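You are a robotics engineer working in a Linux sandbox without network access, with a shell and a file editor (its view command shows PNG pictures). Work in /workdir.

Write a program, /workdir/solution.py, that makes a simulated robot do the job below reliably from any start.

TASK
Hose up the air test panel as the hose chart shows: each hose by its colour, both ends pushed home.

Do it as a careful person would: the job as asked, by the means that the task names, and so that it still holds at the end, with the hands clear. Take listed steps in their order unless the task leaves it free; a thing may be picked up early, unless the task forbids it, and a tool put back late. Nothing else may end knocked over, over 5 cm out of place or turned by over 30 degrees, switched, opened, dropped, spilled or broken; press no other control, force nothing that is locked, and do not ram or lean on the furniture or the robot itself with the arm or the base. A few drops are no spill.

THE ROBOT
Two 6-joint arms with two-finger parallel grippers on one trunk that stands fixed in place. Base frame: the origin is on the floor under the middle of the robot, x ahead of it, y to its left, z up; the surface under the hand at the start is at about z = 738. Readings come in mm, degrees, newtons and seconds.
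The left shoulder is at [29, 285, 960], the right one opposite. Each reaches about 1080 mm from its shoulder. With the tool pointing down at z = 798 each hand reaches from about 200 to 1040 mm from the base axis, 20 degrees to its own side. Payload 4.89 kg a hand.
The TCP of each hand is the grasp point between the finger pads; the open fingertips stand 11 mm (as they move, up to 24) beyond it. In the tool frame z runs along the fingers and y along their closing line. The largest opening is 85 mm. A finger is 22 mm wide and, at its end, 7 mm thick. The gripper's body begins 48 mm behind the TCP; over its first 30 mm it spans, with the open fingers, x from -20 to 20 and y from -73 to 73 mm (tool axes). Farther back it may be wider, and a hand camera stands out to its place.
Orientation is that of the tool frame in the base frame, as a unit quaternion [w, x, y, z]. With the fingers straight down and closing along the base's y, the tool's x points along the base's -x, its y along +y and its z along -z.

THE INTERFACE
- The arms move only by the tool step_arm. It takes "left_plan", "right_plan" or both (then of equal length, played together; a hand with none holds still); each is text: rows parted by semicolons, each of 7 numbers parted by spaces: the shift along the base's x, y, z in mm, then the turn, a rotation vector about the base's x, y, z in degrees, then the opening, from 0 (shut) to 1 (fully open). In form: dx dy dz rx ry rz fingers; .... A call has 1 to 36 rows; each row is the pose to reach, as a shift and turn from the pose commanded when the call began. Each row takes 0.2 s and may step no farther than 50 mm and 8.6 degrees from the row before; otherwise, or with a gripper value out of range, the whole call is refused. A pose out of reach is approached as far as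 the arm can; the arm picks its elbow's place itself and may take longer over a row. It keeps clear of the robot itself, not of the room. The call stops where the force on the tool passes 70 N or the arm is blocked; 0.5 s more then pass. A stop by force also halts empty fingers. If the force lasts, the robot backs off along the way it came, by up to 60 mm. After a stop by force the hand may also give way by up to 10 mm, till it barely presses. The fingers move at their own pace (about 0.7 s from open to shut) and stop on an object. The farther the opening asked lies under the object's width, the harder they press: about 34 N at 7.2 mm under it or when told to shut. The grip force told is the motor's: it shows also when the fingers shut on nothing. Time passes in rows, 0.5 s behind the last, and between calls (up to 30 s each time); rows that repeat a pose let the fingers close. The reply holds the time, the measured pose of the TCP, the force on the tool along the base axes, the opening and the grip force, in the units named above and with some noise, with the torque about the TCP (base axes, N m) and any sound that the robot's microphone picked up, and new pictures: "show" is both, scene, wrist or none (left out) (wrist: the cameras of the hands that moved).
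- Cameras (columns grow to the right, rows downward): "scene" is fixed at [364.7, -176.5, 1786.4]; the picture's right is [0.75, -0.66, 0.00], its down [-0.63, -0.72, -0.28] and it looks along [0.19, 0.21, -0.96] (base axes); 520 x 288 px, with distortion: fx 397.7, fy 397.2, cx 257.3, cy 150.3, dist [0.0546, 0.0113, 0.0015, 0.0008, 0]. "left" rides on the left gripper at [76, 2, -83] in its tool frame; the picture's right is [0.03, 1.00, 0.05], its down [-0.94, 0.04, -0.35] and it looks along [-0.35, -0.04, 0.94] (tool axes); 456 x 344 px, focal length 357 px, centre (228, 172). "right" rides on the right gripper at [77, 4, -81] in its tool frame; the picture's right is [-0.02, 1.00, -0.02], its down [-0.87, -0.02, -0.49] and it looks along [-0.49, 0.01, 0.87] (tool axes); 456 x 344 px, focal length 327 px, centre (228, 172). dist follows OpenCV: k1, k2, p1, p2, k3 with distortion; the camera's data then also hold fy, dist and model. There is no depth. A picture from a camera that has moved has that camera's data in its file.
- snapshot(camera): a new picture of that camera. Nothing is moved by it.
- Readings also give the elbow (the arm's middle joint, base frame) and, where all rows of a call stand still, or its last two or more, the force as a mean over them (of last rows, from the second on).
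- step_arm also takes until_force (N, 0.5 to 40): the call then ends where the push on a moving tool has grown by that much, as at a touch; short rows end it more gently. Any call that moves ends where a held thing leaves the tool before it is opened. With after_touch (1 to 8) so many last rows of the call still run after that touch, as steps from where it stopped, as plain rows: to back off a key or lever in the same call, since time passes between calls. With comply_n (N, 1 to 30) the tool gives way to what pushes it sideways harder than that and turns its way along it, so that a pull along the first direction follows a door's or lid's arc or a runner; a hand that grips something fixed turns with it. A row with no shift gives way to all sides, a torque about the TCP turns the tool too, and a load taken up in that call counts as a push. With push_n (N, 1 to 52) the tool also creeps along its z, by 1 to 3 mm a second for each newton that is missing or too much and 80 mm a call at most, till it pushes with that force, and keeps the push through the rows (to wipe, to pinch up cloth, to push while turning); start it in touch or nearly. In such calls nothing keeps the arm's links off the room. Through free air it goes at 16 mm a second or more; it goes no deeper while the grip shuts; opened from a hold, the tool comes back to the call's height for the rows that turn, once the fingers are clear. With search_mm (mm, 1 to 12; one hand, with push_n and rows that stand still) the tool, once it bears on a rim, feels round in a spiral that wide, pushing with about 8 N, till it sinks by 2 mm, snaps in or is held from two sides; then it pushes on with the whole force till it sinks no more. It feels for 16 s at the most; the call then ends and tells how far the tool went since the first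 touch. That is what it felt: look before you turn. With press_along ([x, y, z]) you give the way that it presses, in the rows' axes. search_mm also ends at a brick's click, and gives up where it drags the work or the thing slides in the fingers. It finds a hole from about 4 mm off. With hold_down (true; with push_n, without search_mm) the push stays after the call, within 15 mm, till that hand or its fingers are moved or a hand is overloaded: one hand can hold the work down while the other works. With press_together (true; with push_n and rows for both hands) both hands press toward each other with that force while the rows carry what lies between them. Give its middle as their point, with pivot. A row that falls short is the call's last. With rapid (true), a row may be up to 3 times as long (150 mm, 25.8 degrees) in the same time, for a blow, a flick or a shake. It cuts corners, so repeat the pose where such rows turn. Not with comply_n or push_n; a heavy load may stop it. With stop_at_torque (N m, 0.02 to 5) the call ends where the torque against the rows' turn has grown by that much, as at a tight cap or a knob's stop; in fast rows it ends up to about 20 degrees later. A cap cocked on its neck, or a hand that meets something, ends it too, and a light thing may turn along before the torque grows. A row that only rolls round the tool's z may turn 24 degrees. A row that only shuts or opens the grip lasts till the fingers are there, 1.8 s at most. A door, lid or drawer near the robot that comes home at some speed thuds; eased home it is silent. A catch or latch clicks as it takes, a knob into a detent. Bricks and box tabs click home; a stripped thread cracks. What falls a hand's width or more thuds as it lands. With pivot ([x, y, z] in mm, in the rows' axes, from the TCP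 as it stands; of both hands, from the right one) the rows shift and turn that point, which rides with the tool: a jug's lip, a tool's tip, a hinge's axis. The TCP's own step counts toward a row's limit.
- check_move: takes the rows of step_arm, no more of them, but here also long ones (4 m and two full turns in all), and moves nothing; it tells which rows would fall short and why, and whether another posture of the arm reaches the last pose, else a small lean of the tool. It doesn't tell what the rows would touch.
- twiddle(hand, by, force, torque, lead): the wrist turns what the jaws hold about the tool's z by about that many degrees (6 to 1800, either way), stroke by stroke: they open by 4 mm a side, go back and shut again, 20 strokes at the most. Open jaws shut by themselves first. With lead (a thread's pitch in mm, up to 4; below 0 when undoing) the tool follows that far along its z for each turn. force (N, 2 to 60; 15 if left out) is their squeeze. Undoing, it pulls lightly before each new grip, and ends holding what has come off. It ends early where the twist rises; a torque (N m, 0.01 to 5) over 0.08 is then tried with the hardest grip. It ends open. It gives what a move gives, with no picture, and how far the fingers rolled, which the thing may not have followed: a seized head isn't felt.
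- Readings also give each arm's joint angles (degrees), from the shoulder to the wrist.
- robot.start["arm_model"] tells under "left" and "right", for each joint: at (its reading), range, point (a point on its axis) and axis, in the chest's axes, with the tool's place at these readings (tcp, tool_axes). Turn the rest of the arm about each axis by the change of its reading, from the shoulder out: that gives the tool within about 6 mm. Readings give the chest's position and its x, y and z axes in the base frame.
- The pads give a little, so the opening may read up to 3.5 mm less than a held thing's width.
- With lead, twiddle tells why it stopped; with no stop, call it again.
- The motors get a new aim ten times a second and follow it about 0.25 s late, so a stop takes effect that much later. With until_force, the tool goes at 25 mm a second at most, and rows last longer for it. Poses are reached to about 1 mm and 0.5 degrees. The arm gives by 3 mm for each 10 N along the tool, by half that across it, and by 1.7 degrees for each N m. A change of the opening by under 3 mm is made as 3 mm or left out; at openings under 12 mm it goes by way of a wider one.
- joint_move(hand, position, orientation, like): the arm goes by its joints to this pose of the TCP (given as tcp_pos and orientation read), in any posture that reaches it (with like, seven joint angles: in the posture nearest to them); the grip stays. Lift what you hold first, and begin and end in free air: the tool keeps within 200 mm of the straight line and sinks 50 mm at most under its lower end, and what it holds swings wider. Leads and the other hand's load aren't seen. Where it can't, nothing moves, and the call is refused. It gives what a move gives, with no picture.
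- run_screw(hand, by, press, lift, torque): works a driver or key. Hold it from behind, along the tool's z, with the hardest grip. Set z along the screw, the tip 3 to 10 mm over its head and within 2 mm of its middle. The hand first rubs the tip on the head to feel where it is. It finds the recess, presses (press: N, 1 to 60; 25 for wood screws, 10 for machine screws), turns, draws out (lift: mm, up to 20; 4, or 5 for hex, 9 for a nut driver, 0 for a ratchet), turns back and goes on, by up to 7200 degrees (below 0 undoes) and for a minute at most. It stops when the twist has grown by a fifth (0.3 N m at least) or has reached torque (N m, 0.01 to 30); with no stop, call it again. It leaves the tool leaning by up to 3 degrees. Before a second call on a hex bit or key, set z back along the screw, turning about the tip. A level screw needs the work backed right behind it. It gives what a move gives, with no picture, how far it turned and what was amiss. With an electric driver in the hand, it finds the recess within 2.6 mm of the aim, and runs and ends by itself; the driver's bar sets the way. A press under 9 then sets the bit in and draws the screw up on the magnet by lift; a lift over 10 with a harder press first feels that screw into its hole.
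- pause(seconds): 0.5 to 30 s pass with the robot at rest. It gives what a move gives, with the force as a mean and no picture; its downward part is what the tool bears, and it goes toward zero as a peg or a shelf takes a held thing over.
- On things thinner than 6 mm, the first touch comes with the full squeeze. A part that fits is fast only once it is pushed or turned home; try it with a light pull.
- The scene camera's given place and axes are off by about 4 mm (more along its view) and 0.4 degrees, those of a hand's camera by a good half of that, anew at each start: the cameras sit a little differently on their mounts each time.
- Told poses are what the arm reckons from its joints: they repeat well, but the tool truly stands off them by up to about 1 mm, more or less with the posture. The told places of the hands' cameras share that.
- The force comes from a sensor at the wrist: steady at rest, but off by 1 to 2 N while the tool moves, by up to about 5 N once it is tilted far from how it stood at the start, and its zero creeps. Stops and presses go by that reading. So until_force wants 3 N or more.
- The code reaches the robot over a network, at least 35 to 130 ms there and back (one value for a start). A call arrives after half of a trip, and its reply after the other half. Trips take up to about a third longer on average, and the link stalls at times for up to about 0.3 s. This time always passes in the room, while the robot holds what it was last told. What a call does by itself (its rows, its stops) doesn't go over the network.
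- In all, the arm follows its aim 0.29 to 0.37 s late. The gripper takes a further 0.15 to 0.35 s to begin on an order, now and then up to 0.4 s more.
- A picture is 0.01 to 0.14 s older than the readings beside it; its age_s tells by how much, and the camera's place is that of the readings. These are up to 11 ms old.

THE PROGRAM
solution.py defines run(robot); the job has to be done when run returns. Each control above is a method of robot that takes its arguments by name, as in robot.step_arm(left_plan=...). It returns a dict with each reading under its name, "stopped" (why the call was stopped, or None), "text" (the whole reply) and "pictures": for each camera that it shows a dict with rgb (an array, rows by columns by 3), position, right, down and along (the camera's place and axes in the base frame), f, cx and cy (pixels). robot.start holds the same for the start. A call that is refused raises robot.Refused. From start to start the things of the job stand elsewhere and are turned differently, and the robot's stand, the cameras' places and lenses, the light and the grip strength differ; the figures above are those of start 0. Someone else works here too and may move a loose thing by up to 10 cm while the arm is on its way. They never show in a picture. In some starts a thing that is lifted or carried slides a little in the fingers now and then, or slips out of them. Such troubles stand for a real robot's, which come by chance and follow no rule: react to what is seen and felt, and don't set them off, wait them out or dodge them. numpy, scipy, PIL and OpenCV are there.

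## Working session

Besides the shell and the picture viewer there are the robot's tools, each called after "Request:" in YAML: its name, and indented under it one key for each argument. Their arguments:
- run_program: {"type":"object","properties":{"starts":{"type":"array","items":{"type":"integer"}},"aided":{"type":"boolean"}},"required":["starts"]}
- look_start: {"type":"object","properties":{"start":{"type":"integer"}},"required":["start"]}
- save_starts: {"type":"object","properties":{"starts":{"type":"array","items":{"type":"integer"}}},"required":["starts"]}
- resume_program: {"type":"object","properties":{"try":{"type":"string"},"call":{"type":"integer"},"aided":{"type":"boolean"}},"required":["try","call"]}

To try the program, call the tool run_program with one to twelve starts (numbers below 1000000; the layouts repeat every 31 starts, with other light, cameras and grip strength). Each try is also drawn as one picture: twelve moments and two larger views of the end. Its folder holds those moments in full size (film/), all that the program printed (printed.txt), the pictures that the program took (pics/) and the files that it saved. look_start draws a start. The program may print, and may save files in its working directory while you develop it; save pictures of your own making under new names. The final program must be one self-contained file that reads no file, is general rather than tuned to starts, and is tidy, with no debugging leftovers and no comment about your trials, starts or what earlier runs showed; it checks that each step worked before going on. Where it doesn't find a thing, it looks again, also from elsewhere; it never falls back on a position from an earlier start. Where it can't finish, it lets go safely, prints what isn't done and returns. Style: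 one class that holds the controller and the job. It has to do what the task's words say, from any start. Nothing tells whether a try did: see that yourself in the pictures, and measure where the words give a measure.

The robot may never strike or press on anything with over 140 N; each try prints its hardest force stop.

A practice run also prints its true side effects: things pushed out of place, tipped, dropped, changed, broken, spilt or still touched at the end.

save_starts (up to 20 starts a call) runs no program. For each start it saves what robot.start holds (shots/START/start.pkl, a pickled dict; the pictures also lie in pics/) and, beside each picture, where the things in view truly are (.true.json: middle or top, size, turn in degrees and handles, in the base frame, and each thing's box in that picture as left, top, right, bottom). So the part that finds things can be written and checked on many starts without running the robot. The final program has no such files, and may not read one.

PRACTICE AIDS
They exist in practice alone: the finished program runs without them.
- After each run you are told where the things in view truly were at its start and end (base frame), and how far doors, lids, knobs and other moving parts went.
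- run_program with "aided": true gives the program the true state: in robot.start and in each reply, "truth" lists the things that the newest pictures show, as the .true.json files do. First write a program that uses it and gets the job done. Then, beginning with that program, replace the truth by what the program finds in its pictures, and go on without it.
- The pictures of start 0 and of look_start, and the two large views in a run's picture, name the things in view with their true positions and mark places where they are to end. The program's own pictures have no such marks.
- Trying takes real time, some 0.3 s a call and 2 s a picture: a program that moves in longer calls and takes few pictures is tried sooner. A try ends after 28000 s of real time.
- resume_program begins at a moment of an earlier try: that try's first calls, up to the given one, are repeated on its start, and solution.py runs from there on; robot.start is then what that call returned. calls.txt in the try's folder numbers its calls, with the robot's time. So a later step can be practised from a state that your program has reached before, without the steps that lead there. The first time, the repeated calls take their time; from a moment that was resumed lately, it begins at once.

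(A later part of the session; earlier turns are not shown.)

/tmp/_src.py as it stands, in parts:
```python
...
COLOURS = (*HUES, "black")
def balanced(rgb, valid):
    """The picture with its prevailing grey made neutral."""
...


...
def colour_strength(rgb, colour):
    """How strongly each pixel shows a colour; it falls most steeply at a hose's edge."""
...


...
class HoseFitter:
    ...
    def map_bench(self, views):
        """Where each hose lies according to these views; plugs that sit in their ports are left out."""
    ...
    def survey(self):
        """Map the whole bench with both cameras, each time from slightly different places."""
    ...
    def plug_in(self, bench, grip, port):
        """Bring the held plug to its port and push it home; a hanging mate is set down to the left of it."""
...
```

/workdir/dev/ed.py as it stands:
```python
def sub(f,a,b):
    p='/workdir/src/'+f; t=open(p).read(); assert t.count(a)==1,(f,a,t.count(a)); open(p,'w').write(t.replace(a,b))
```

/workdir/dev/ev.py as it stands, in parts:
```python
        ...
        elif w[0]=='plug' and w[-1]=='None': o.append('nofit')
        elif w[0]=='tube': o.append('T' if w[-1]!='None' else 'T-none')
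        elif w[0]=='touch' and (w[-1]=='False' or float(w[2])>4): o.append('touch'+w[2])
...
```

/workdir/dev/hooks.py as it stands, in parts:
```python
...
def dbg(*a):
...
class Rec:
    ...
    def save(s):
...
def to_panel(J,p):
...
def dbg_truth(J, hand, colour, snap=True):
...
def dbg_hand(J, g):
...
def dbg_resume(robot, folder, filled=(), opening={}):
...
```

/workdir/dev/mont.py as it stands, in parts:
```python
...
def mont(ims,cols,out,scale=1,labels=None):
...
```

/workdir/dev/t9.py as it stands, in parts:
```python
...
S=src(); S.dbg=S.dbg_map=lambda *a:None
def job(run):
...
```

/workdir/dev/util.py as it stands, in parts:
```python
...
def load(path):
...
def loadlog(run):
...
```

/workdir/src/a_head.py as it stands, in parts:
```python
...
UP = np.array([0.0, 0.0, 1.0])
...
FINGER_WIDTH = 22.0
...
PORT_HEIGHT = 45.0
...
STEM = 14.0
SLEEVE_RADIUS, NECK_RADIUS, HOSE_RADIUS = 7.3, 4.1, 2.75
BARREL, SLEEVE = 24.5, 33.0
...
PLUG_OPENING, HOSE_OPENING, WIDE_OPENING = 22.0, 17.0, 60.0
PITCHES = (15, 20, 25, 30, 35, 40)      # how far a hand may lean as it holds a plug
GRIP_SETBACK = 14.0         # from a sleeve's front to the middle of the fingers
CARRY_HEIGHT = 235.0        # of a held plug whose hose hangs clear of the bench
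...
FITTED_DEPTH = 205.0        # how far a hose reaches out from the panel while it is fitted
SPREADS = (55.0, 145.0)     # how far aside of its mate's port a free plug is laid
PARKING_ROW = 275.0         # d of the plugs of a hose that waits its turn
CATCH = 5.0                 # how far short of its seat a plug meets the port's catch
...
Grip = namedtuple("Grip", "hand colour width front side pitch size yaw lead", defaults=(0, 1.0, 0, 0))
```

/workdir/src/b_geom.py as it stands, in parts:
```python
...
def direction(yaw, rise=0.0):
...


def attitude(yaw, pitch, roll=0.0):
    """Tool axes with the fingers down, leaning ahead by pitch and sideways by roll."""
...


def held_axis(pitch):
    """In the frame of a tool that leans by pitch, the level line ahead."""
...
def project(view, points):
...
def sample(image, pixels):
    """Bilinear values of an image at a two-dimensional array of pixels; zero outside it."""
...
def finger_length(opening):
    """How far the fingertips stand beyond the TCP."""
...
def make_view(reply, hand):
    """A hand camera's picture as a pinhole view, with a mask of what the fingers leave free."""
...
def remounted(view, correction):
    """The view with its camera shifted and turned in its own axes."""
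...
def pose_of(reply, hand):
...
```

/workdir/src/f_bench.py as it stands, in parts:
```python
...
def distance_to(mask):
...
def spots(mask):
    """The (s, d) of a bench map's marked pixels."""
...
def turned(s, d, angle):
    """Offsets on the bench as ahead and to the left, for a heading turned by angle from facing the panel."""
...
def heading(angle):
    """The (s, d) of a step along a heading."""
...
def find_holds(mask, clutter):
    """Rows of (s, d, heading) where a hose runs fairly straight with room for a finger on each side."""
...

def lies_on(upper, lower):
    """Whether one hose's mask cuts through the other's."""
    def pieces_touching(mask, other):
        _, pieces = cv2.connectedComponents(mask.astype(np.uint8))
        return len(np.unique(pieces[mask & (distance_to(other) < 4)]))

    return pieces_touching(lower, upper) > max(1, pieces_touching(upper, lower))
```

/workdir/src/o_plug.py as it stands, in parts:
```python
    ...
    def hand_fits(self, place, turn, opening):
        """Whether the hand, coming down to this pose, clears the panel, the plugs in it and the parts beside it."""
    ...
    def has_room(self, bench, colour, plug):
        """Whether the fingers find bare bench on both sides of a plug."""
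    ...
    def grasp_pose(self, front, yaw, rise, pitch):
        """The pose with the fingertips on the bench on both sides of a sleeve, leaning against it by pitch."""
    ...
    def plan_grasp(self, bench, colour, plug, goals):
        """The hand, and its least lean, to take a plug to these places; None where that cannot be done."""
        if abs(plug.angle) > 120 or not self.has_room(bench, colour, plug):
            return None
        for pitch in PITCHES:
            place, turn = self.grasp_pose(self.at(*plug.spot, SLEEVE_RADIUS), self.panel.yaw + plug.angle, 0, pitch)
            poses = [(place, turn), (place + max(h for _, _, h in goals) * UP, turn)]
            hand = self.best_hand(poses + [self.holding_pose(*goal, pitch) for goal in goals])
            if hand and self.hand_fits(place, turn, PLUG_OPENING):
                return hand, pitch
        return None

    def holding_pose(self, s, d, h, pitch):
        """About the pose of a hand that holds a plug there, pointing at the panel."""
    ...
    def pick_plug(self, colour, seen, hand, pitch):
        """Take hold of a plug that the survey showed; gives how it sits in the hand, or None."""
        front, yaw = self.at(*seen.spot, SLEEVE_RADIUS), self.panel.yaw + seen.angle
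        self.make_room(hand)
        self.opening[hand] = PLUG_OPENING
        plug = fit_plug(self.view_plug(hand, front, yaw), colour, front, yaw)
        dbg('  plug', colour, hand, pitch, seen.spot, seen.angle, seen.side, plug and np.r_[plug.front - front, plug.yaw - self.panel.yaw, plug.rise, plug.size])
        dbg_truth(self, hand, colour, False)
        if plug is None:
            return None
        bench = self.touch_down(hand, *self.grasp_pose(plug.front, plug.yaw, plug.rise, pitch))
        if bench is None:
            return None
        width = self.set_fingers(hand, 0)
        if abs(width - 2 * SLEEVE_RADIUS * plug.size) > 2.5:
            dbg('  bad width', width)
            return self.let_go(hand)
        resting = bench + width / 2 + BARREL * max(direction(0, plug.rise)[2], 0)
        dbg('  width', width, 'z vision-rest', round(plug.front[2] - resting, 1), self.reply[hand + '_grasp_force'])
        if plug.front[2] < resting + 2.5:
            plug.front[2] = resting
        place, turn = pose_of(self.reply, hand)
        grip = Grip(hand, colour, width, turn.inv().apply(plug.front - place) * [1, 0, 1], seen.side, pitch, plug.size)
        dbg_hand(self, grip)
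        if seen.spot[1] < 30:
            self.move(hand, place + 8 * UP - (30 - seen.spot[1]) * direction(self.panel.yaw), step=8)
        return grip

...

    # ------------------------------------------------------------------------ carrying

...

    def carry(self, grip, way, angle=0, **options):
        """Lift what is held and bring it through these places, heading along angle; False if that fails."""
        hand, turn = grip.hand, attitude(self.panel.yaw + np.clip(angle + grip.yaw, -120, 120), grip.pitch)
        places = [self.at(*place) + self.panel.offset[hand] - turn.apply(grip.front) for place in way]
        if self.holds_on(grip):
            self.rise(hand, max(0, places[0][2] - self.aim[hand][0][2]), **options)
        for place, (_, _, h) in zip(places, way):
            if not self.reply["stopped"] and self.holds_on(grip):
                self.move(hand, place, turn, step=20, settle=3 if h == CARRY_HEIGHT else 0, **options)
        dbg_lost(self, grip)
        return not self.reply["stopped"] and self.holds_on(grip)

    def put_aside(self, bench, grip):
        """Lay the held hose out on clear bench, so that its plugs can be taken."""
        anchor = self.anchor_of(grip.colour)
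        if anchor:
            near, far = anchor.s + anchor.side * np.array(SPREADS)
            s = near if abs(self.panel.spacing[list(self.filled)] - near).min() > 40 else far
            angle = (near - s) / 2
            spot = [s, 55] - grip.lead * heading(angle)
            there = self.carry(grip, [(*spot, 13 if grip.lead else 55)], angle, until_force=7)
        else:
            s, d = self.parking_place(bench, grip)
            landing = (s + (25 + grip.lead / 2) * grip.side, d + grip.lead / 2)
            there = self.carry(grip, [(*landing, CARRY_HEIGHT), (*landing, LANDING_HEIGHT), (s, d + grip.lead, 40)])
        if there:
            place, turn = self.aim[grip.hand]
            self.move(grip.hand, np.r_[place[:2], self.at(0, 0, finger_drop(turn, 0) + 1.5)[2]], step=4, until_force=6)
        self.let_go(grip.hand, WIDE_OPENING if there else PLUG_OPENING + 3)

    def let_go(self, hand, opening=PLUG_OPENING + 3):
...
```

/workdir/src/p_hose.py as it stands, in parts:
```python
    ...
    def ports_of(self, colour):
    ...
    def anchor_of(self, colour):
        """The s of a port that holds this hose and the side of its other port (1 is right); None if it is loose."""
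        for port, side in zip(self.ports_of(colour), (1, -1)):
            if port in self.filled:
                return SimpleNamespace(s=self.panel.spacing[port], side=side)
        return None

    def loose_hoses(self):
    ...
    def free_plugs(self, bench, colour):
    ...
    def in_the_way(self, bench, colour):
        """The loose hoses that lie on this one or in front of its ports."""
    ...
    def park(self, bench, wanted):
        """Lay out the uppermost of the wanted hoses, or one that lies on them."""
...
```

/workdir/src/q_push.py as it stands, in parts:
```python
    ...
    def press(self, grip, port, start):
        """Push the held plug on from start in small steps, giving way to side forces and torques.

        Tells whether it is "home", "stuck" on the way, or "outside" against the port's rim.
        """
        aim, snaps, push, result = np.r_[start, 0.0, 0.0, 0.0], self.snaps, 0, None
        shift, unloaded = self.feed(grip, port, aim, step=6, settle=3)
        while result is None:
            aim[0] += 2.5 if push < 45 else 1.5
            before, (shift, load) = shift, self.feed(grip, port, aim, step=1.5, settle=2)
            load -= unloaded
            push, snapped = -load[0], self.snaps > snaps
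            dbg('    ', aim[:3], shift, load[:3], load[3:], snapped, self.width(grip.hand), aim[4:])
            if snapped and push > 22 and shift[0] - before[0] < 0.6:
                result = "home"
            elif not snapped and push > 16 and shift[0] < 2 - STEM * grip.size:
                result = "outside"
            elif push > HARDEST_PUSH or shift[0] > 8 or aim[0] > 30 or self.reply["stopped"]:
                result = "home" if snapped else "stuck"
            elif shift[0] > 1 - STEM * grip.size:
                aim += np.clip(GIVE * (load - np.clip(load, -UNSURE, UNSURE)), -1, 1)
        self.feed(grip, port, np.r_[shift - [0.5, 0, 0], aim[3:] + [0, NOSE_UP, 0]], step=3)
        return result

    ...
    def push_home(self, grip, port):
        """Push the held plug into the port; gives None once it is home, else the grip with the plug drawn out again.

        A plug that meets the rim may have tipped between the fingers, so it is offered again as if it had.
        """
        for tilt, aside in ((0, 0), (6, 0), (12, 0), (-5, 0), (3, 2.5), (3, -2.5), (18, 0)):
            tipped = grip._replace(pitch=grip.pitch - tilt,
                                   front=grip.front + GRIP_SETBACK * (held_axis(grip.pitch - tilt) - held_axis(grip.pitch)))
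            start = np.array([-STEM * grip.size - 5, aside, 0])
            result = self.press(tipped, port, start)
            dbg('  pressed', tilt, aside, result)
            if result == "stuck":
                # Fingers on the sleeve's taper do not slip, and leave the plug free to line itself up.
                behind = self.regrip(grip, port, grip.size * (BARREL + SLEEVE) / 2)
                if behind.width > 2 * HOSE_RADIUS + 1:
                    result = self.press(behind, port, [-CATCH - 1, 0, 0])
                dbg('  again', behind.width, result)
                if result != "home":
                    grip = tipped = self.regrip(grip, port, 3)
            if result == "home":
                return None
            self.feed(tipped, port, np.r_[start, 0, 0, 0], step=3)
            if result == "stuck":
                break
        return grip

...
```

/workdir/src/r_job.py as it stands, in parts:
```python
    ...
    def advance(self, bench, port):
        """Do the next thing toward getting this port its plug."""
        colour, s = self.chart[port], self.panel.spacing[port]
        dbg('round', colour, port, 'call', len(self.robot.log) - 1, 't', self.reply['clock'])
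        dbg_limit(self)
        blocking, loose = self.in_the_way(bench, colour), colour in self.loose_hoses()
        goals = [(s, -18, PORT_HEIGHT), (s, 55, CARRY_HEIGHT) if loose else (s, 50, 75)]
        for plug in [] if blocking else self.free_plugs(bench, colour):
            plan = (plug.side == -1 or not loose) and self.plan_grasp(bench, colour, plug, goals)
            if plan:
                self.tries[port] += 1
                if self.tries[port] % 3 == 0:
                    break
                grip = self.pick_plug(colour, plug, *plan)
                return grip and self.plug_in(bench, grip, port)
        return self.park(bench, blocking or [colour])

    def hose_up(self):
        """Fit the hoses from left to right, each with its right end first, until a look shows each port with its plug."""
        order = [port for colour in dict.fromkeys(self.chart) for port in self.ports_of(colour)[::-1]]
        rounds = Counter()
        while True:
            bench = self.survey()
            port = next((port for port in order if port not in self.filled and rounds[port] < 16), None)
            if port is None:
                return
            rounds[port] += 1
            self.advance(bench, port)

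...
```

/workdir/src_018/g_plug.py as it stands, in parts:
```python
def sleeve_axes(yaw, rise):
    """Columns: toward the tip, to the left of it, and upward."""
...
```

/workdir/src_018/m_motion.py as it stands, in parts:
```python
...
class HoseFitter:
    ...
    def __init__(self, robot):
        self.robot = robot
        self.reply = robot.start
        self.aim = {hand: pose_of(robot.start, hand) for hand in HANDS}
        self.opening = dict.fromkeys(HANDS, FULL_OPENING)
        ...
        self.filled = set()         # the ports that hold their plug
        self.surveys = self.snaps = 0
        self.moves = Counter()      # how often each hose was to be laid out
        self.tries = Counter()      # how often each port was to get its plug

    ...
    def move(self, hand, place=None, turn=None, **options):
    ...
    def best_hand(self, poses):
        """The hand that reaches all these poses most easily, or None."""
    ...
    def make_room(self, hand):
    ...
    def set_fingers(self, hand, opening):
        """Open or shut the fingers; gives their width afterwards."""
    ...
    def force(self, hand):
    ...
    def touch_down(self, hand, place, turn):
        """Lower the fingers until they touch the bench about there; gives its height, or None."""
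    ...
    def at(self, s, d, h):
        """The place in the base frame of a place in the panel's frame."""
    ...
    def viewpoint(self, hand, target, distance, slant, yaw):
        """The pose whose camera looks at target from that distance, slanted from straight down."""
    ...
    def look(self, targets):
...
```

```bash
cd /workdir/dev && python3 - <<'E'
from ed import sub
sub('a_head.py','SPREADS = (55.0, 145.0)     # how far aside of its mate\'s port a free plug is laid\n','SLIDING_PITCH = 35          # of a hand that slides along a tube, in between plugged ports\n')
sub('m_motion.py','''        self.surveys = self.snaps = 0
''','''        self.sizes = {}             # of each hose's plugs, against their design
        self.surveys = self.snaps = 0
''')
sub('p_hose.py','''        """The s of a port that holds this hose and the side of its other port (1 is right); None if it is loose."""
        for port, side in zip(self.ports_of(colour), (1, -1)):
            if port in self.filled:
                return SimpleNamespace(s=self.panel.spacing[port], side=side)
''','''        """The s of a port that holds this hose, and the gap between plugged ports that its other end can lie in.

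        The lane is the s along which a hand passes into that gap. None if the hose is loose.
        """
        for port, side in zip(self.ports_of(colour), (1, -1)):
            if port in self.filled:
                s = self.panel.spacing[port]
                edges = sorted(x for x in side * (self.panel.spacing[list(self.filled)] - s) if 0 <= x < 150) + [300]
                near, far = next((a, b) for a, b in zip(edges, edges[1:]) if b - a > 90)
                return SimpleNamespace(s=s, gap=sorted([s + side * near, s + side * far]),
                                       lane=s + side * min((near + far) / 2, near + 65))
''')
t=open('/workdir/src/o_plug.py').read()
a=t.index('        bench = self.touch_down(hand, *self.grasp_pose(plug.front'); b=t.index('    # ------------------------------------------------------------------------ carrying')
t=t[:a]+'''        self.sizes[colour] = plug.size
        floor = self.touch_down(hand, *self.grasp_pose(plug.front, plug.yaw, plug.rise, pitch))
        return floor and self.close_on(colour, plug.front, plug.rise, seen.side, hand, pitch, floor)

    def close_on(self, colour, front, rise, side, hand, pitch, floor):
        """Shut the fingers on the sleeve between them and draw it clear of the panel; gives the grip, or None."""
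        width, size = self.set_fingers(hand, 0), self.sizes[colour]
        if abs(width - 2 * SLEEVE_RADIUS * size) > 2.5:
            dbg('  bad width', width)
            return self.let_go(hand)
        resting = floor + width / 2 + BARREL * max(direction(0, rise)[2], 0)
        dbg('  width', width, 'z vision-rest', round(front[2] - resting, 1), self.reply[hand + '_grasp_force'])
        if front[2] < resting + 2.5:
            front = np.r_[front[:2], resting]
        place, turn = pose_of(self.reply, hand)
        grip = Grip(hand, colour, width, turn.inv().apply(front - place) * [1, 0, 1], side, pitch, size)
        dbg_hand(self, grip)
        overhung = (front - self.at(0, 35, 0)) @ direction(self.panel.yaw)
        if overhung > 0:
            self.move(hand, place + 8 * UP - overhung * direction(self.panel.yaw), step=8)
        return grip

    def choose_hold(self, bench, colour, lead):
        """A free stretch of a hose's tube about lead behind a plug, and the place of that plug; or None."""
        mask, anchor = bench.masks[colour], self.anchor_of(colour)
        holds, heads = find_holds(mask, bench.clutter), [plug.spot for plug in self.free_plugs(bench, colour)]
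        if anchor:
            holds, tail = (rows[(abs(rows[:, 0] - anchor.s) > 25) | (rows[:, 1] > 130)] for rows in (holds, spots(mask)))
            heads = heads or sorted(tail, key=lambda spot: spot[1] - abs(spot[0] - anchor.s))[:1]
        if not len(holds):
            return None
        options = []
        for head in heads or [spots(mask)[distance_to(~mask)[mask].argmax()]]:
            for hold in holds:
                ahead, aside = turned(*(head - hold[:2]), hold[2])
                options.append((abs(abs(ahead) - lead) + 2 * abs(aside), hold, head))
        for _, (s, d, angle), head in sorted(options, key=lambda option: option[0]):
            if self.hand_fits(*self.tube_pose(s, d, angle), HOSE_OPENING):
                return np.array([s, d]), head
        return None

    def check_hold(self, hand, colour, spot):
        """Look down on that stretch of tube from close by; gives its (s, d) and heading, or None."""
        self.make_room(hand)
        seen = self.map_bench(self.look({hand: self.viewpoint(hand, self.at(*spot, 0), 250, 0, self.panel.yaw)}))
        holds = find_holds(seen.masks[colour], seen.clutter)
        gaps = np.linalg.norm(holds[:, :2] - spot, axis=1)
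        if not len(gaps) or gaps.min() > 30:
            dbg('  hose not there')
            return None
        return holds[gaps.argmin(), :2], holds[gaps.argmin(), 2]

    def tube_pose(self, s, d, angle):
        return self.at(s, d, finger_length(HOSE_OPENING)), attitude(self.panel.yaw + angle, 0)

    def pick_tube(self, bench, colour):
        """Take hold of a hose by its tube, where its plugs cannot be taken; gives the grip, or None."""
        choice = self.choose_hold(bench, colour, 65 + 25 * (self.moves[colour] // 2 % 3))
        dbg('  tube', colour, choice)
        hand = choice and self.best_hand([(self.at(*choice[0], h), attitude(0, 0)) for h in (20, CARRY_HEIGHT)])
        hold = hand and self.check_hold(hand, colour, choice[0])
        if not hold:
            return None
        (spot, angle), head = hold, choice[1]
        self.opening[hand] = HOSE_OPENING
        if not self.touch_down(hand, *self.tube_pose(*spot, angle)):
            return None
        width = self.set_fingers(hand, 0)
        dbg('  held', hand, spot, angle, width)
        if not 2 < width < 8:
            dbg('  bad tube', width)
            return self.let_go(hand)
        forward = (head - spot) @ heading(angle) > 0
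        body_left = turned(*(spots(bench.masks[colour]).mean(axis=0) - spot), angle)[1] > 0
        return Grip(hand, colour, width, (finger_length(width) - SLEEVE_RADIUS) * UP, -1 if body_left == forward else 1,
                    yaw=0 if forward else np.copysign(180, angle), lead=min(np.linalg.norm(head - spot), 130))

    def draw_out(self, bench, colour, goals):
        """Take the free plug of a half-fitted hose where it lies too near plugged ports; gives the grip, or None.

        The hose would spring back if it were let go. So the open fingers straddle its tube, draw it
        into the gap between the ports and slide along it up to the sleeve.
        """
        lane, choice = self.anchor_of(colour).lane, self.choose_hold(bench, colour, 58)
        dbg('  draw', colour, choice, lane)
        hand = self.best_hand([self.holding_pose(*goal, SLIDING_PITCH) for goal in (*goals, (lane, 0, SLEEVE_RADIUS))])
        hold = choice and hand and self.check_hold(hand, colour, choice[0])
        if not hold:
            return None
        spot, angle = hold
        spring = np.sign(lane - choice[1][0])
        spot = spot + FINGER_WIDTH / 2 * heading(angle)
        self.opening[hand] = PLUG_OPENING
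        floor = self.touch_down(hand, *self.grasp_pose(self.at(*spot, SLEEVE_RADIUS), self.panel.yaw + angle, 0, SLIDING_PITCH))
        if not floor:
            return None
        z, d, angle = self.aim[hand][0][2], spot[1], angle / 2
        for _ in range(8):
            spot = np.array([lane + 35 * heading(angle)[0], max(d, 8)])
            place, turn = self.grasp_pose(self.at(*spot, SLEEVE_RADIUS), self.panel.yaw + angle, 0, SLIDING_PITCH)
            if not self.move(hand, np.r_[place[:2], z], turn, step=5, until_force=8):
                dbg('  BLOCKED sliding', self.force(hand))
                break
            lead, swing = measure_lead(self.map_bench(self.look({hand: self.aim[hand]})).masks[colour], spot, angle)
            dbg('   slide', spot, round(angle), 'lead', lead, 'swing', swing, self.force(hand))
            dbg_truth(self, hand, colour, False)
            if lead is None:
                break
            if abs(lead) < 2.5:
                front = self.at(*(spot + lead * heading(angle)), 0)
                return self.close_on(colour, front, 0, 1, hand, SLIDING_PITCH, floor)
            d += min(lead, 25) * heading(angle)[1]
            if lead > 15:
                # Turned a little past the plug, the fingers bear on the tube with their rear edge and let the sleeve in.
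                angle = np.clip(angle + swing + 10 * spring, -50, 50)
        dbg('  bad slide')
        return self.let_go(hand, WIDE_OPENING)

'''+t[b:]
open('/workdir/src/o_plug.py','w').write(t)
sub('o_plug.py','''            near, far = anchor.s + anchor.side * np.array(SPREADS)
            s = near if abs(self.panel.spacing[list(self.filled)] - near).min() > 40 else far
            angle = (near - s) / 2
            spot = [s, 55] - grip.lead * heading(angle)
            there = self.carry(grip, [(*spot, 13 if grip.lead else 55)], angle, until_force=7)
''','''            there = self.carry(grip, [(anchor.lane, max(55, 25 + grip.lead), 13 if grip.lead else 75)], until_force=7)
''')
sub('o_plug.py','''    def carry(self, grip, way, angle=0, **options):
        """Lift what is held and bring it through these places, heading along angle; False if that fails."""
        hand, turn = grip.hand, attitude(self.panel.yaw + np.clip(angle + grip.yaw, -120, 120), grip.pitch)''','''    def carry(self, grip, way, **options):
        """Lift what is held and bring it through these places, pointing at the panel; False if that fails."""
        hand, turn = grip.hand, attitude(self.panel.yaw + np.clip(grip.yaw, -120, 120), grip.pitch)''')
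sub('o_plug.py','''        if abs(plug.angle) > 120 or not self.has_room(bench, colour, plug):
            return None
''','''        anchor = self.anchor_of(colour)
        if anchor and not anchor.gap[0] + 30 < plug.spot[0] < anchor.gap[1] - 30:
            return None
        if abs(plug.angle) > 120 or not self.has_room(bench, colour, plug):
            return None
''')
sub('f_bench.py','''def lies_on(''','''def measure_lead(mask, spot, angle):
    """How far a hose reaches on beyond spot along a heading, and by what angle it swings off that heading."""
    ahead, aside = turned(*(spots(mask) - spot).T, angle)
    within = (ahead > -15) & (abs(aside) < 12 + np.maximum(ahead, 0) / 2)
    ahead, aside = ahead[within], aside[within]
    breadths = ndimage.uniform_filter1d(np.histogram(ahead, np.arange(-15, 90))[0].astype(float), 3)
    if breadths[:25].max() < 3:
        return None, None
    first = np.argmax(breadths >= 3)
    last = first + np.argmax(np.r_[breadths[first:], 0] < 1.5)
    lead = np.flatnonzero(breadths[:last] > breadths[max(last - 10, 0):last].max() / 2)[-1] - 14
    head = (lead - 40 < ahead) & (ahead < lead)
    return lead, np.degrees(np.arctan(np.polyfit(ahead[head], aside[head], 1)[0]))


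def lies_on(''')
t=open('/workdir/src/r_job.py').read()
a=t.index('        blocking, loose ='); b=t.index('    def hose_up')
t=t[:a]+'''        blocking, loose = self.in_the_way(bench, colour), colour in self.loose_hoses()
        if blocking:
            return self.park(bench, blocking)
        goals = [(s, -18, PORT_HEIGHT), (s, 55, CARRY_HEIGHT if loose else 75)]
        plans = [(plug, *plan) for plug in self.free_plugs(bench, colour) if plug.side == -1 or not loose
                 for plan in [self.plan_grasp(bench, colour, plug, goals)] if plan]
        self.tries[port] += bool(plans or not loose)
        if self.tries[port] % 3 == 0 or loose and not plans:
            return self.park(bench, [colour])
        if loose or plans and self.tries[port] % 3 == 1:
            grip = self.pick_plug(colour, *plans[0])
        else:
            grip = self.draw_out(bench, colour, goals)
        return grip and self.plug_in(bench, grip, port)

'''+t[b:]
open('/workdir/src/r_job.py','w').write(t)
E
cat > run_res.py <<'E'
def run(robot):
    r,J=dbg_resume(robot,FOLDER,FILLED); J.sizes=dict.fromkeys(COLOURS,1.0)
    try:
        for k in range(ROUNDS):
            if PORT not in J.filled: J.advance(J.survey(),PORT)
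    except Exception: dbg(traceback.format_exc()); print('EXC')
    print('filled',sorted(J.filled),'calls',len(r.log)); r.save()
E
cat > res.sh <<'E'
#!/bin/bash
# res.sh folder filled port rounds
cd /workdir; (echo "FOLDER='$1'; FILLED=[$2]; PORT=$3; ROUNDS=$4"; cat dev/run_res.py) > /tmp/run_res.py; dev/build.sh /tmp/run_res.py
E
chmod +x res.sh; ./res.sh 019_start8 0,2,4 1 1
sed -i "s/elif w\[0\]=='tube':/elif w[0]=='draw': o.append('D')\n        elif w[0]=='slide': o[-1]+='.'\n        elif w[0]=='tube':/" ev.py
```

```text
(no output)
```

Request:
resume_program:
  try: "019_start8"
  call: 185
  aided: true

```text
start 8: the program ran to its end; ended at 462 s after 14 calls; force stops 0; side effects: none; picture: runs/020_start8/film.png
truly, at the start (base frame, mm): green air hose middle [581.0, 379.0, 752.0]; green hose plug middle [663.0, 317.0, 755.0], turned -151.0 degrees; green hose plug middle [613.0, 289.0, 755.0], turned -128.0 degrees; blue air hose middle [569.0, 127.0, 752.0]; blue hose plug middle [650.0, 190.0, 755.0], turned -71.0 degrees; blue hose plug middle [670.0, 128.0, 755.0], turned -71.0 degrees; black air hose middle [535.0, -16.0, 752.0]; black hose plug middle [600.0, 48.0, 755.0], turned -50.0 degrees; black hose plug middle [636.0, 10.0, 755.0], turned -46.0 degrees; yellow air hose middle [547.0, -69.0, 756.0]; yellow hose plug middle [657.0, -82.0, 756.0], turned -101.0 degrees; yellow hose plug middle [589.0, -165.0, 755.0], turned -137.0 degrees; red air hose middle [586.0, -279.0, 752.0]; red hose plug middle [647.0, -196.0, 755.0], turned -56.0 degrees; red hose plug middle [684.0, -252.0, 755.0], turned -55.0 degrees; black regulator bonnet middle [605.0, -403.0, 785.0], turned -56.0 degrees
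truly, at the end (base frame, mm): green air hose middle [351.0, -105.0, 752.0]; green hose plug middle [453.0, -92.0, 756.0], turned -108.0 degrees; green hose plug middle [438.0, -152.0, 755.0], turned -87.0 degrees; blue air hose middle [612.0, 244.0, 784.0]; blue hose plug middle [705.0, 306.0, 793.0], turned -90.0 degrees; blue hose plug middle [707.0, 186.0, 793.0], turned -90.0 degrees; black air hose middle [341.0, -232.0, 752.0]; black hose plug middle [430.0, -188.0, 756.0], turned -69.0 degrees; black hose plug middle [440.0, -282.0, 755.0], turned -87.0 degrees; yellow air hose middle [605.0, 95.0, 771.0]; yellow hose plug middle [678.0, 179.0, 757.0], turned -46.0 degrees; yellow hose plug middle [709.0, 66.0, 793.0], turned -89.0 degrees; red air hose middle [586.0, -279.0, 752.0]; red hose plug middle [647.0, -196.0, 755.0], turned -56.0 degrees; red hose plug middle [684.0, -252.0, 755.0], turned -55.0 degrees; hose chart middle [913.0, 14.0, 872.0], turned -89.0 degrees
filled [0, 2, 4] calls 15
```

```bash
cd /workdir && cat runs/020_start8/dbg.txt; ls runs/020_start8/pics | tr '\n' ' '; python3 - <<'E'
import sys,glob; sys.path.insert(0,'/workdir/dev')
from mont import *
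fs=sorted(glob.glob('/workdir/runs/020_start8/pics/*.png'))[-2:]
m=cv2.imread(sorted(glob.glob('/workdir/runs/020_start8/map*.jpg'))[-1])
mont([cv2.imread(f) for f in fs]+[np.vstack([m[:170,120:360],m[:170,840:1080]])],3,'/workdir/dev/a.png',0.9)
E
```

```text
 map 0
round yellow 1 call 3 t 430.6
  draw yellow (array([157,  81]), array([124,  44])) 179.872316118794
 map 1
  touch left 0.2 True
 map 2
   slide [167.9   72.57] 20 lead None swing None [-0.45  0.16  0.57]
   truth [([127, 43, 9], 44, -6), ([240, 10, 45], 0, 1)] tcp [177.  96.  27.]
  bad slide
224_left.json 224_left.png 224_right.json 224_right.png 225_left.json 225_left.png 225_right.json 225_right.png 226_left.json 226_left.png 226_right.json 226_right.png 227_left.json 227_left.png 227_right.json 227_right.png 230_left.json 230_left.png 237_left.json 237_left.png 
```

View /workdir/dev/a.png

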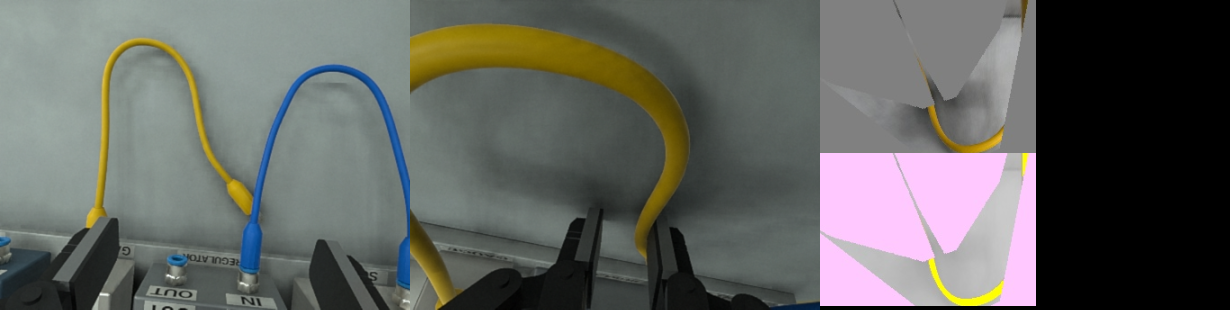

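```bash
cd /workdir/dev && python3 - <<'E'
from ed import sub
sub('a_head.py','(15, 20, 25, 30, 35, 40)      #','(15, 20, 25, 30, 35)      #')
sub('a_head.py','SLIDING_PITCH = 35','SLIDING_PITCH = 25')
sub('o_plug.py','''            lead, swing = measure_lead(self.map_bench(self.look({hand: self.aim[hand]})).masks[colour], spot, angle)
''','''            self.look({hand: self.aim[hand]})
            lead, swing = dbg_lead(self, colour, spot, angle, floor)
''')
sub('o_plug.py','spot[1], angle / 2','spot[1], angle - 10 * spring')
E
cat >> hooks.py <<'E'
def dbg_lead(J, colour, spot, angle, floor):
    ts = [t for t in J.reply.get('truth', []) if t['name'] == colour + ' hose plug' and to_panel(J, t['centre'])[2] < 30]
    J.reply['slide'] = dict(colour=colour, spot=spot, angle=angle, floor=floor, size=J.sizes[colour])
    if not ts: return None, None
    t = ts[0]; a = (t['yaw'] + 90 - J.panel.yaw + 90) % 180 - 90
    fr = to_panel(J, t['centre'])[:2] + 0.2 * t['size'][2] * heading(a)
    J.reply['slide'].update(lead=turned(*(fr - spot), angle), swing=a - angle)
    return round(turned(*(fr - spot), angle)[0], 1), round(a - angle)
E
./res.sh 019_start8 0,2,4 1 1; cd ..; python3 - <<'E'
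import re,glob,numpy as np
H=[];O=[]
for f in glob.glob('/workdir/runs/01[69]_*/dbg.txt'):
    first=None
    for l in open(f):
        if l.startswith('     ['):
            v=[np.array(x.split(),float) for x in re.findall(r'\[([^\]]*)\]',l)]
            if first is None and -v[2][0]>16: first=v[1][0]
        elif l.startswith('  pressed') or l.startswith('  again'):
            if l.startswith('  pressed') and first is not None: (H if 'home' in l else O).append((first,l.split()[-1][0]))
            first=None
print(np.percentile([h[0] for h in H],[0,2,10,50,90,100])); print(sorted(O))
E
```

```text
[-9.6    -8.8074 -6.299  -5.41   -0.392   0.43  ]
[(np.float64(-15.14), 'o'), (np.float64(-14.82), 'o'), (np.float64(-14.79), 'o'), (np.float64(-12.92), 'o'), (np.float64(-12.53), 'o'), (np.float64(-12.27), 'o'), (np.float64(-7.91), 's'), (np.float64(-7.14), 's')]
```

Request:
resume_program:
  try: "019_start8"
  call: 185
  aided: true

```text
start 8: the program ran to its end; ended at 501 s after 41 calls; force stops 0; side effects: none; picture: runs/021_start8/film.png
truly, at the start (base frame, mm): green air hose middle [581.0, 379.0, 752.0]; green hose plug middle [663.0, 317.0, 755.0], turned -151.0 degrees; green hose plug middle [613.0, 289.0, 755.0], turned -128.0 degrees; blue air hose middle [569.0, 127.0, 752.0]; blue hose plug middle [650.0, 190.0, 755.0], turned -71.0 degrees; blue hose plug middle [670.0, 128.0, 755.0], turned -71.0 degrees; black air hose middle [535.0, -16.0, 752.0]; black hose plug middle [600.0, 48.0, 755.0], turned -50.0 degrees; black hose plug middle [636.0, 10.0, 755.0], turned -46.0 degrees; yellow air hose middle [547.0, -69.0, 756.0]; yellow hose plug middle [657.0, -82.0, 756.0], turned -101.0 degrees; yellow hose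 plug middle [589.0, -165.0, 755.0], turned -137.0 degrees; red air hose middle [586.0, -279.0, 752.0]; red hose plug middle [647.0, -196.0, 755.0], turned -56.0 degrees; red hose plug middle [684.0, -252.0, 755.0], turned -55.0 degrees; black regulator bonnet middle [605.0, -403.0, 785.0], turned -56.0 degrees
truly, at the end (base frame, mm): green air hose middle [351.0, -105.0, 752.0]; green hose plug middle [453.0, -92.0, 756.0], turned -108.0 degrees; green hose plug middle [438.0, -152.0, 755.0], turned -87.0 degrees; blue air hose middle [612.0, 244.0, 783.0]; blue hose plug middle [705.0, 306.0, 793.0], turned -89.0 degrees; blue hose plug middle [707.0, 186.0, 793.0], turned -90.0 degrees; black air hose middle [341.0, -232.0, 752.0]; black hose plug middle [430.0, -188.0, 756.0], turned -69.0 degrees; black hose plug middle [440.0, -282.0, 755.0], turned -87.0 degrees; yellow air hose middle [621.0, 160.0, 789.0]; yellow hose plug middle [706.0, 256.0, 794.0], turned -88.0 degrees; yellow hose plug middle [709.0, 66.0, 793.0], turned -90.0 degrees; red air hose middle [586.0, -279.0, 752.0]; red hose plug middle [647.0, -196.0, 755.0], turned -56.0 degrees; red hose plug middle [684.0, -252.0, 755.0], turned -55.0 degrees; red adjusting cap middle [515.0, -559.0, 758.0], turned -129.0 degrees
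filled [0, 1, 2, 4] calls 42
```

```bash
cd /workdir && cut -c1-140 runs/021_start8/dbg.txt | grep -v '^     \['; python3 - <<'E'
import sys,glob; sys.path.insert(0,'/workdir/dev')
from mont import *
from util import *
L=loadlog('021_start8')
mont([list(o['pictures'].values())[0]['rgb'][130:,100:360,::-1] for o in L if 'slide' in o],5,'/workdir/dev/a.png',1.0)
E
```

```text
 map 0
round yellow 1 call 3 t 430.6
  draw yellow (array([157,  81]), array([124,  44])) 179.872316118794
 map 1
  touch left 0.1 True
   slide [167.9   71.47] 20 lead 50.6 swing 24 [-0.81  0.31  0.62]
   truth [([129, 41, 9], 44, -6), ([240, 10, 45], -1, 0)] tcp [176.  93.  28.]
   slide [153.06  47.98] 50 lead 38.7 swing -17 [-0.41  0.    0.77]
   truth [([139, 18, 8], 33, -5), ([240, 10, 45], 0, 1)] tcp [170.  62.  28.]
   slide [156.    31.91] 43 lead 30.1 swing -7 [-0.61 -0.14  0.69]
   truth [([140, 18, 8], 36, -5), ([240, 10, 45], 0, 1)] tcp [171.  48.  28.]
   slide [154.7   13.63] 46 lead 0.1 swing -19 [-0.69  0.1   0.68]
   truth [([161, 19, 9], 27, -7), ([240, 10, 45], 0, 1)] tcp [171.  29.  28.]
  width 14.5 z vision-rest -7.4 46.8
   inhand err [-0.36  0.5   0.34] tilt -6.0 front [-12.44  -0.    28.66]
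   inhand err [-0.39 -0.12  0.76] tilt -6.0 front [-12.44  -0.    28.66]
  pressed 0 0 home
  plugged 1 True [ 2.  -0.1 -1.1]
```

View /workdir/dev/a.png

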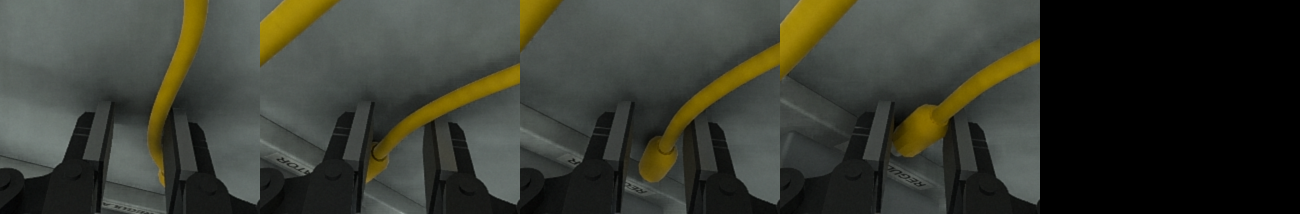

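```bash
cd /workdir/dev && cat > t21.py <<'E'
# in-hand snapshots -> /tmp/inhand.pkl
from t9 import *
import glob
D=[]
for f in sorted(glob.glob('/workdir/runs/01[69]_*/panel.pkl')):
    run=f.split('/')[-2]; J,L,R=job(run)
    for o in L:
        if 'grip' in o:
            g=NS(**o['grip']); rep={**o['reply'],'pictures':o['pictures']}; p,Rr=S.pose_of(rep,g.hand)
            ts=[t for t in o.get('truth',[]) if t['name']==g.colour+' hose plug']
            if not ts: continue
            t=min(ts,key=lambda t:np.linalg.norm(p-t['centre'])); ax=Rr.apply(S.held_axis(g.pitch))
            dr=S.direction(t['yaw']+90,t['tilt']-90); dr*=np.sign(dr@ax)
            fr=np.array(t['centre'])+0.2*t['size'][2]*dr
            v=S.remounted(S.make_view(rep,g.hand),J.mount[g.hand]); v.rgb=v.rgb.astype('u1')
            D.append(dict(run=run,g=vars(g),p=p,R=Rr,true=Rr.inv().apply(fr-p),dr=Rr.inv().apply(dr),low=fr[2]<J.at(0,0,20)[2],v=vars(v),width=rep[g.hand+'_gripper_width']))
pickle.dump(D,open('/tmp/inhand.pkl','wb')); print(len(D))
E
python3 t21.py; cat > t22.py <<'E'
from t9 import *
from mont import mont
D=pickle.load(open('/tmp/inhand.pkl','rb')); E={}; ims=[];lab=[]
for o in D:
    if not o['low']: continue
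    g=NS(**o['g']); v=NS(**o['v']); v.rgb=v.rgb.astype('f4'); ax=S.held_axis(g.pitch); up=np.cross(ax,[0,1,0])
    x=np.arange(-16,16,0.25); a=np.linspace(-0.4,0.4,9); r=7.3*g.size
    pts=g.front+x[None,:,None]*ax+r*(np.cos(a)[:,None,None]*up+np.sin(a)[:,None,None]*np.array([0,1,0]))
    px=S.project(v,o['p']+o['R'].apply(pts.reshape(-1,3))).reshape(9,-1,2)
    st=S.sample(S.colour_strength(S.balanced(v.rgb,v.free>0),g.colour),px).mean(0)
    fall=-S.ndimage.gaussian_filter1d(st,4,order=1)
    e=x[fall.argmax()]-(o['true']-g.front)@ax
    E.setdefault(g.colour,[]).append(round(e,1))
    if g.colour=='black' and len(ims)<20:
        c=px[4,64].astype(int); ims.append(((v.rgb[c[1]-55:c[1]+45,c[0]-50:c[0]+50,::-1]/255)**0.6*255).astype('u1')); lab.append(round(e,1))
for c,e in E.items(): print(c,len(e),np.percentile(e,[0,10,50,90,100]))
mont(ims,10,'/workdir/dev/a.png',1.25,lab)
E
python3 t22.py
```

```text
314Traceback (most recent call last):
  File "/workdir/dev/t22.py", line 7, in <module>
    x=np.arange(-16,16,0.25); a=np.linspace(-0.4,0.4,9); r=7.3*g.size
                                                               ^^^^^^
AttributeError: 'types.SimpleNamespace' object has no attribute 'size'. Did you mean: 'side'?
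```

View /workdir/dev/a.png

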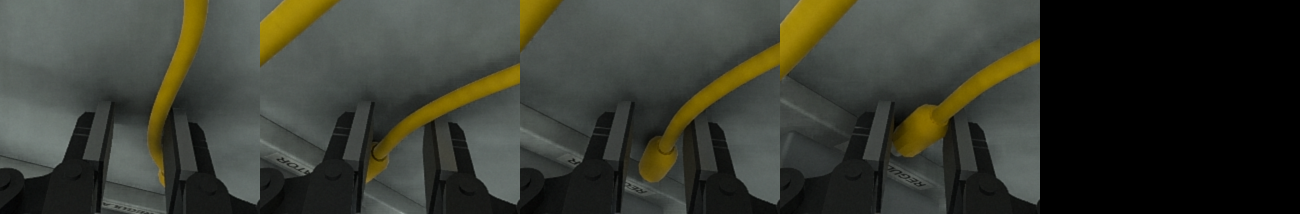

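```bash
cd /workdir/dev && sed -i "s/r=7.3\*g.size/r=g.width\/2/" t22.py && python3 t22.py
```

```text
black 36 [-2.6  -1.8  -0.95  0.05  2.1 ]
blue 38 [-2.   -1.73 -0.55  0.66  1.5 ]
green 43 [-3.5 -1.7 -0.7  0.7  1.8]
yellow 36 [-3.4  -1.7  -1.    0.35  1.7 ]
red 30 [-6.7  -1.91 -0.85  0.33  1.4 ]
```

View /workdir/dev/a.png

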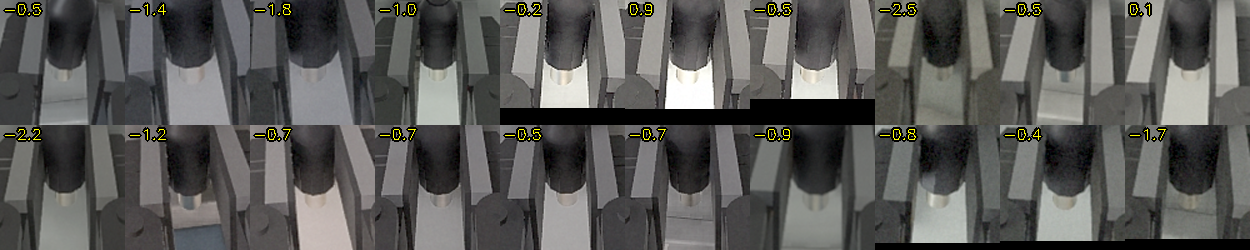

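```bash
cd /workdir; grep '^     \[' runs/021_start8/dbg.txt | cut -c1-130; python3 - <<'E'
import re,glob,numpy as np
for f in sorted(glob.glob('/workdir/runs/01[69]_*/dbg.txt')):
    o=[]
    for r in open(f).read().split('round ')[1:]:
        port=int(r.split()[1]); second=(port in (0,1,3,5,7))==('019' in f)
        m=re.search(r'  plug .*\[([^\]]*)\]\n   truth \[(.*)\] tcp',r); e=re.findall(r'inhand err \[([^\]]*)\] tilt (\S+)',r)
        if m and second and ' park' not in r and e:
            o.append(f'{float(m.group(1).split()[4]):.0f}/{abs(float(e[0][1])):.0f}')
    print(f.split('/')[-2],' '.join(o))
E
python3 - <<'E'
import sys; sys.path.insert(0,'/workdir/dev')
from t9 import *
D=pickle.load(open('/tmp/inhand.pkl','rb'))
for a,b in zip(D,D[1:]):
    if a['low'] and not b['low']:
        ax=S.held_axis(a['g']['pitch']); up=np.cross(ax,[0,1,0]); d=b['true']-a['true']; t=np.degrees(np.arcsin(b['dr']@up)-np.arcsin(a['dr']@up))
        if np.linalg.norm(d)>1.5 or abs(t)>2.5: print(a['run'][:3]+a['run'][9:],f"ax {d@ax:.1f} up {d@up:.1f} tilt {t:.0f} tip {d@up+14*np.radians(t):.1f}",end=' | ')
print(sum(not o['low'] for o in D))
E
```

```text
     [-16.5   0.    0. ] [-17.15  -0.28   0.2 ] [-0.02 -0.13 -0.14] [-0.04 -0.01  0.01] False 14.5 [0. 0.]
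     [-14.   0.   0.] [-14.65  -0.11   0.2 ] [-0.21  0.1   0.  ] [-0.04  0.01  0.01] False 14.5 [0. 0.]
     [-11.5   0.    0. ] [-12.35  -0.11   0.4 ] [-1.69  1.02  0.39] [-0.04 -0.11  0.02] False 14.5 [0. 0.]
     [-9.    0.26  0.14] [-10.14   0.06   0.9 ] [-3.73  1.5   0.93] [ 0.02 -0.06  0.04] False 14.5 [0. 0.]
     [-6.5   0.63  0.46] [-8.29  0.39  0.95] [-4.68  1.31  0.47] [-0.05 -0.    0.04] False 14.5 [0. 0.]
     [-4.    0.96  0.63] [-6.43  0.27  0.7 ] [-6.21  0.96  0.63] [-0.01 -0.04  0.02] False 14.5 [0. 0.]
     [-1.5   1.2   0.85] [-5.12  0.57  1.  ] [-9.57 -0.33  1.37] [-0.05 -0.02 -0.  ] False 14.5 [0. 0.]
     [1.   1.12 1.33] [-5.15  0.55  0.85] [-17.71   1.47   2.86] [-0.04 -0.13 -0.03] False 14.5 [0. 0.]
     [3.5  1.48 2.33] [-5.07  0.62  0.81] [-23.6    0.13   1.57] [-0.05 -0.15 -0.02] False 14.5 [0. 0.]
     [6.   1.51 2.88] [-4.68  0.61  0.57] [-31.59   0.57   0.76] [-0.01 -0.15 -0.01] False 14.5 [0. 0.]
     [8.5  1.66 3.14] [ 0.64  0.79 -0.29] [-21.91  -0.72  -4.16] [-0.03 -0.2  -0.  ] True 14.5 [0. 0.]
     [11.    1.48  2.14] [ 0.6   0.69 -0.34] [-28.35  -0.09  -0.6 ] [-0.02 -0.3   0.  ] True 14.5 [-0.24  0.  ]
016_start10 -1/0 -2/0 -3/0 -5/0 -3/2
016_start11 -3/0
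016_start4 -3/1 -0/0 -6/0 -6/0 -7/1
016_start5 -3/2
016_start6 -3/0
016_start7 -3/1 -8/2 -6/1 -7/2
016_start8 -3/1 -5/0 -6/1
016_start9 -2/1 -4/0 -2/1 -10/2
019_start0 -4/2 -11/0 -2/1 -1/1 -1/1
019_start1 -3/1 -3/2 -1/2 -1/1 -3/1
019_start11 -5/1 0/0 -3/1 -5/1 -5/2
019_start5 -3/1 -3/1 -4/2 -4/1 -4/0
019_start6 -4/0 -3/0 -2/1 -2/0
019_start7 -4/1 -4/1 -5/2 -3/2
019_start8 -3/1 -6/0 -2/1 -1/1 -7/0
019_start9 -1/1 -1/1 -2/1 -5/1
01610 ax 0.2 up 0.8 tilt 5 tip 2.0 | 0164 ax -0.2 up 1.0 tilt 4 tip 2.0 | 0164 ax 1.4 up -1.3 tilt -0 tip -1.4 | 0164 ax 0.4 up 0.4 tilt 3 tip 1.0 | 0165 ax 0.6 up 0.5 tilt 3 tip 1.4 | 0165 ax -1.0 up -0.7 tilt -8 tip -2.8 | 0168 ax 0.3 up 2.7 tilt 13 tip 5.8 | 0169 ax -0.1 up 0.7 tilt 6 tip 2.1 | 0169 ax -0.2 up -1.1 tilt -4 tip -2.0 | 0169 ax -0.2 up 0.1 tilt 3 tip 0.7 | 0195 ax 0.8 up 0.2 tilt -4 tip -0.9 | 0195 ax -0.2 up -0.6 tilt -8 tip -2.5 | 0199 ax 0.7 up -2.9 tilt -2 tip -3.4 | 0199 ax 0.1 up 1.9 tilt 8 tip 3.9 | 0199 ax 0.7 up -1.6 tilt -9 tip -3.8 | 131
```

```bash
cd /workdir/dev && python3 - <<'E'
from ed import sub
t=open('/workdir/src/f_bench.py').read()
a=t.index('def measure_lead'); b=t.index('def lies_on'); open('/workdir/src/f_bench.py','w').write(t[:a]+t[b:])
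open('/workdir/src/g_plug.py','a').write('''

def sleeve_lead(view, colour, front, axes, radius):
    """How far the front of the sleeve between the fingers lies ahead of the given place."""
    stations, arc = np.arange(-14, 24, 0.25), np.linspace(-0.4, 0.4, 9)[:, None]
    top = np.stack(np.broadcast_arrays(stations, radius * np.sin(arc), radius * np.cos(arc)), -1)
    strength = sample(colour_strength(balanced(view.rgb, view.free > 0), colour), project(view, front + top @ axes.T))
    return stations[ndimage.gaussian_filter1d(strength.mean(axis=0), 4, order=1).argmin()]
''')
sub('a_head.py','''SLIDING_PITCH = 25          # of a hand that slides along a tube, in between plugged ports
''','''SLIDING_PITCH = 33          # of a hand that slides along a tube, in between plugged ports
DROOP = -4.0                # rise of a plug on the bench whose mate is in a port
''')
t=open('/workdir/src/o_plug.py').read()
a=t.index('        spot, angle = hold\n'); b=t.index('    # ------------------------------------------------------------------------ carrying')
t=t[:a]+'''
        def pose():
            return self.grasp_pose(self.at(*spot, SLEEVE_RADIUS), self.panel.yaw + angle, DROOP, SLIDING_PITCH)

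        head, angle = choice[1], hold[1]
        spot = hold[0] + FINGER_WIDTH / 2 * heading(angle)
        self.opening[hand] = PLUG_OPENING
        floor = self.touch_down(hand, *pose())
        if not floor:
            return None
        z, lead = self.aim[hand][0][2], np.linalg.norm(head - spot)
        # The plug swings round as the hose's U narrows.
        angle = np.clip(1.4 * np.degrees(np.arctan2(*(spot - head))) - 0.6 * (lane - head[0]), -30, 55)
        spot = np.array([lane + 35 * heading(angle)[0], spot[1]])
        way = [spot, spot - [0, lead - 8]]
        for _ in range(7):
            for s, d in way:
                spot = np.array([s, max(d, 8)])
                place, turn = pose()
                if not self.move(hand, np.r_[place[:2], z], turn, step=5, until_force=10):
                    dbg('  BLOCKED sliding', self.force(hand))
                    return self.let_go(hand)
            width = self.set_fingers(hand, 0)
            front, axes = np.r_[self.at(*spot, 0)[:2], floor + width / 2], sleeve_axes(self.panel.yaw + angle, DROOP)
            way, lead = [spot - [0, 20]], None
            if width > 2 * SLEEVE_RADIUS * self.sizes[colour] - 1.5:
                lead = sleeve_lead(*self.look({hand: self.aim[hand]}), colour, front, axes, width / 2)
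                way = [spot + lead * heading(angle)]
            dbg('   slide', spot, round(angle), 'width', width, 'lead', lead, 'true', dbg_lead(self, hand, colour, spot, angle))
            if lead is not None and -3 < lead < 4:
                return self.close_on(colour, front + lead * axes[:, 0], DROOP, 1, hand, SLIDING_PITCH, floor)
            if width < HOSE_RADIUS:
                break
            self.set_fingers(hand, PLUG_OPENING)
        dbg('  bad slide')
        return self.let_go(hand)

'''+t[b:]
open('/workdir/src/o_plug.py','w').write(t)
sub('q_push.py','shift[0] < 2 - STEM','shift[0] < 3 - STEM')
sub('q_push.py','((0, 0), (6, 0), (12, 0), (-5, 0), (3, 2.5), (3, -2.5), (18, 0))','((0, 0), (7, 0), (-7, 0), (14, 0), (0, 3), (0, -3), (-14, 0))')
t=open('hooks.py').read(); t=t[:t.index('def dbg_lead')]+'''def dbg_lead(J, hand, colour, spot, angle):
    if 'truth' not in J.robot.start: return None
    ts = [t for t in J.robot.snapshot(camera=hand).get('truth', []) if t['name'] == colour + ' hose plug' and to_panel(J, t['centre'])[2] < 30]
    if not ts: return None
    t = ts[0]; a = (t['yaw'] + 90 - J.panel.yaw + 90) % 180 - 90
    fr = to_panel(J, t['centre'])[:2] + 0.2 * t['size'][2] * heading(a)
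    return np.r_[turned(*(fr - spot), angle)[0], a - angle]
'''; open('hooks.py','w').write(t)
E
cd ..; dev/build.sh dev/run_dev.py
```

```text
(no output)
```

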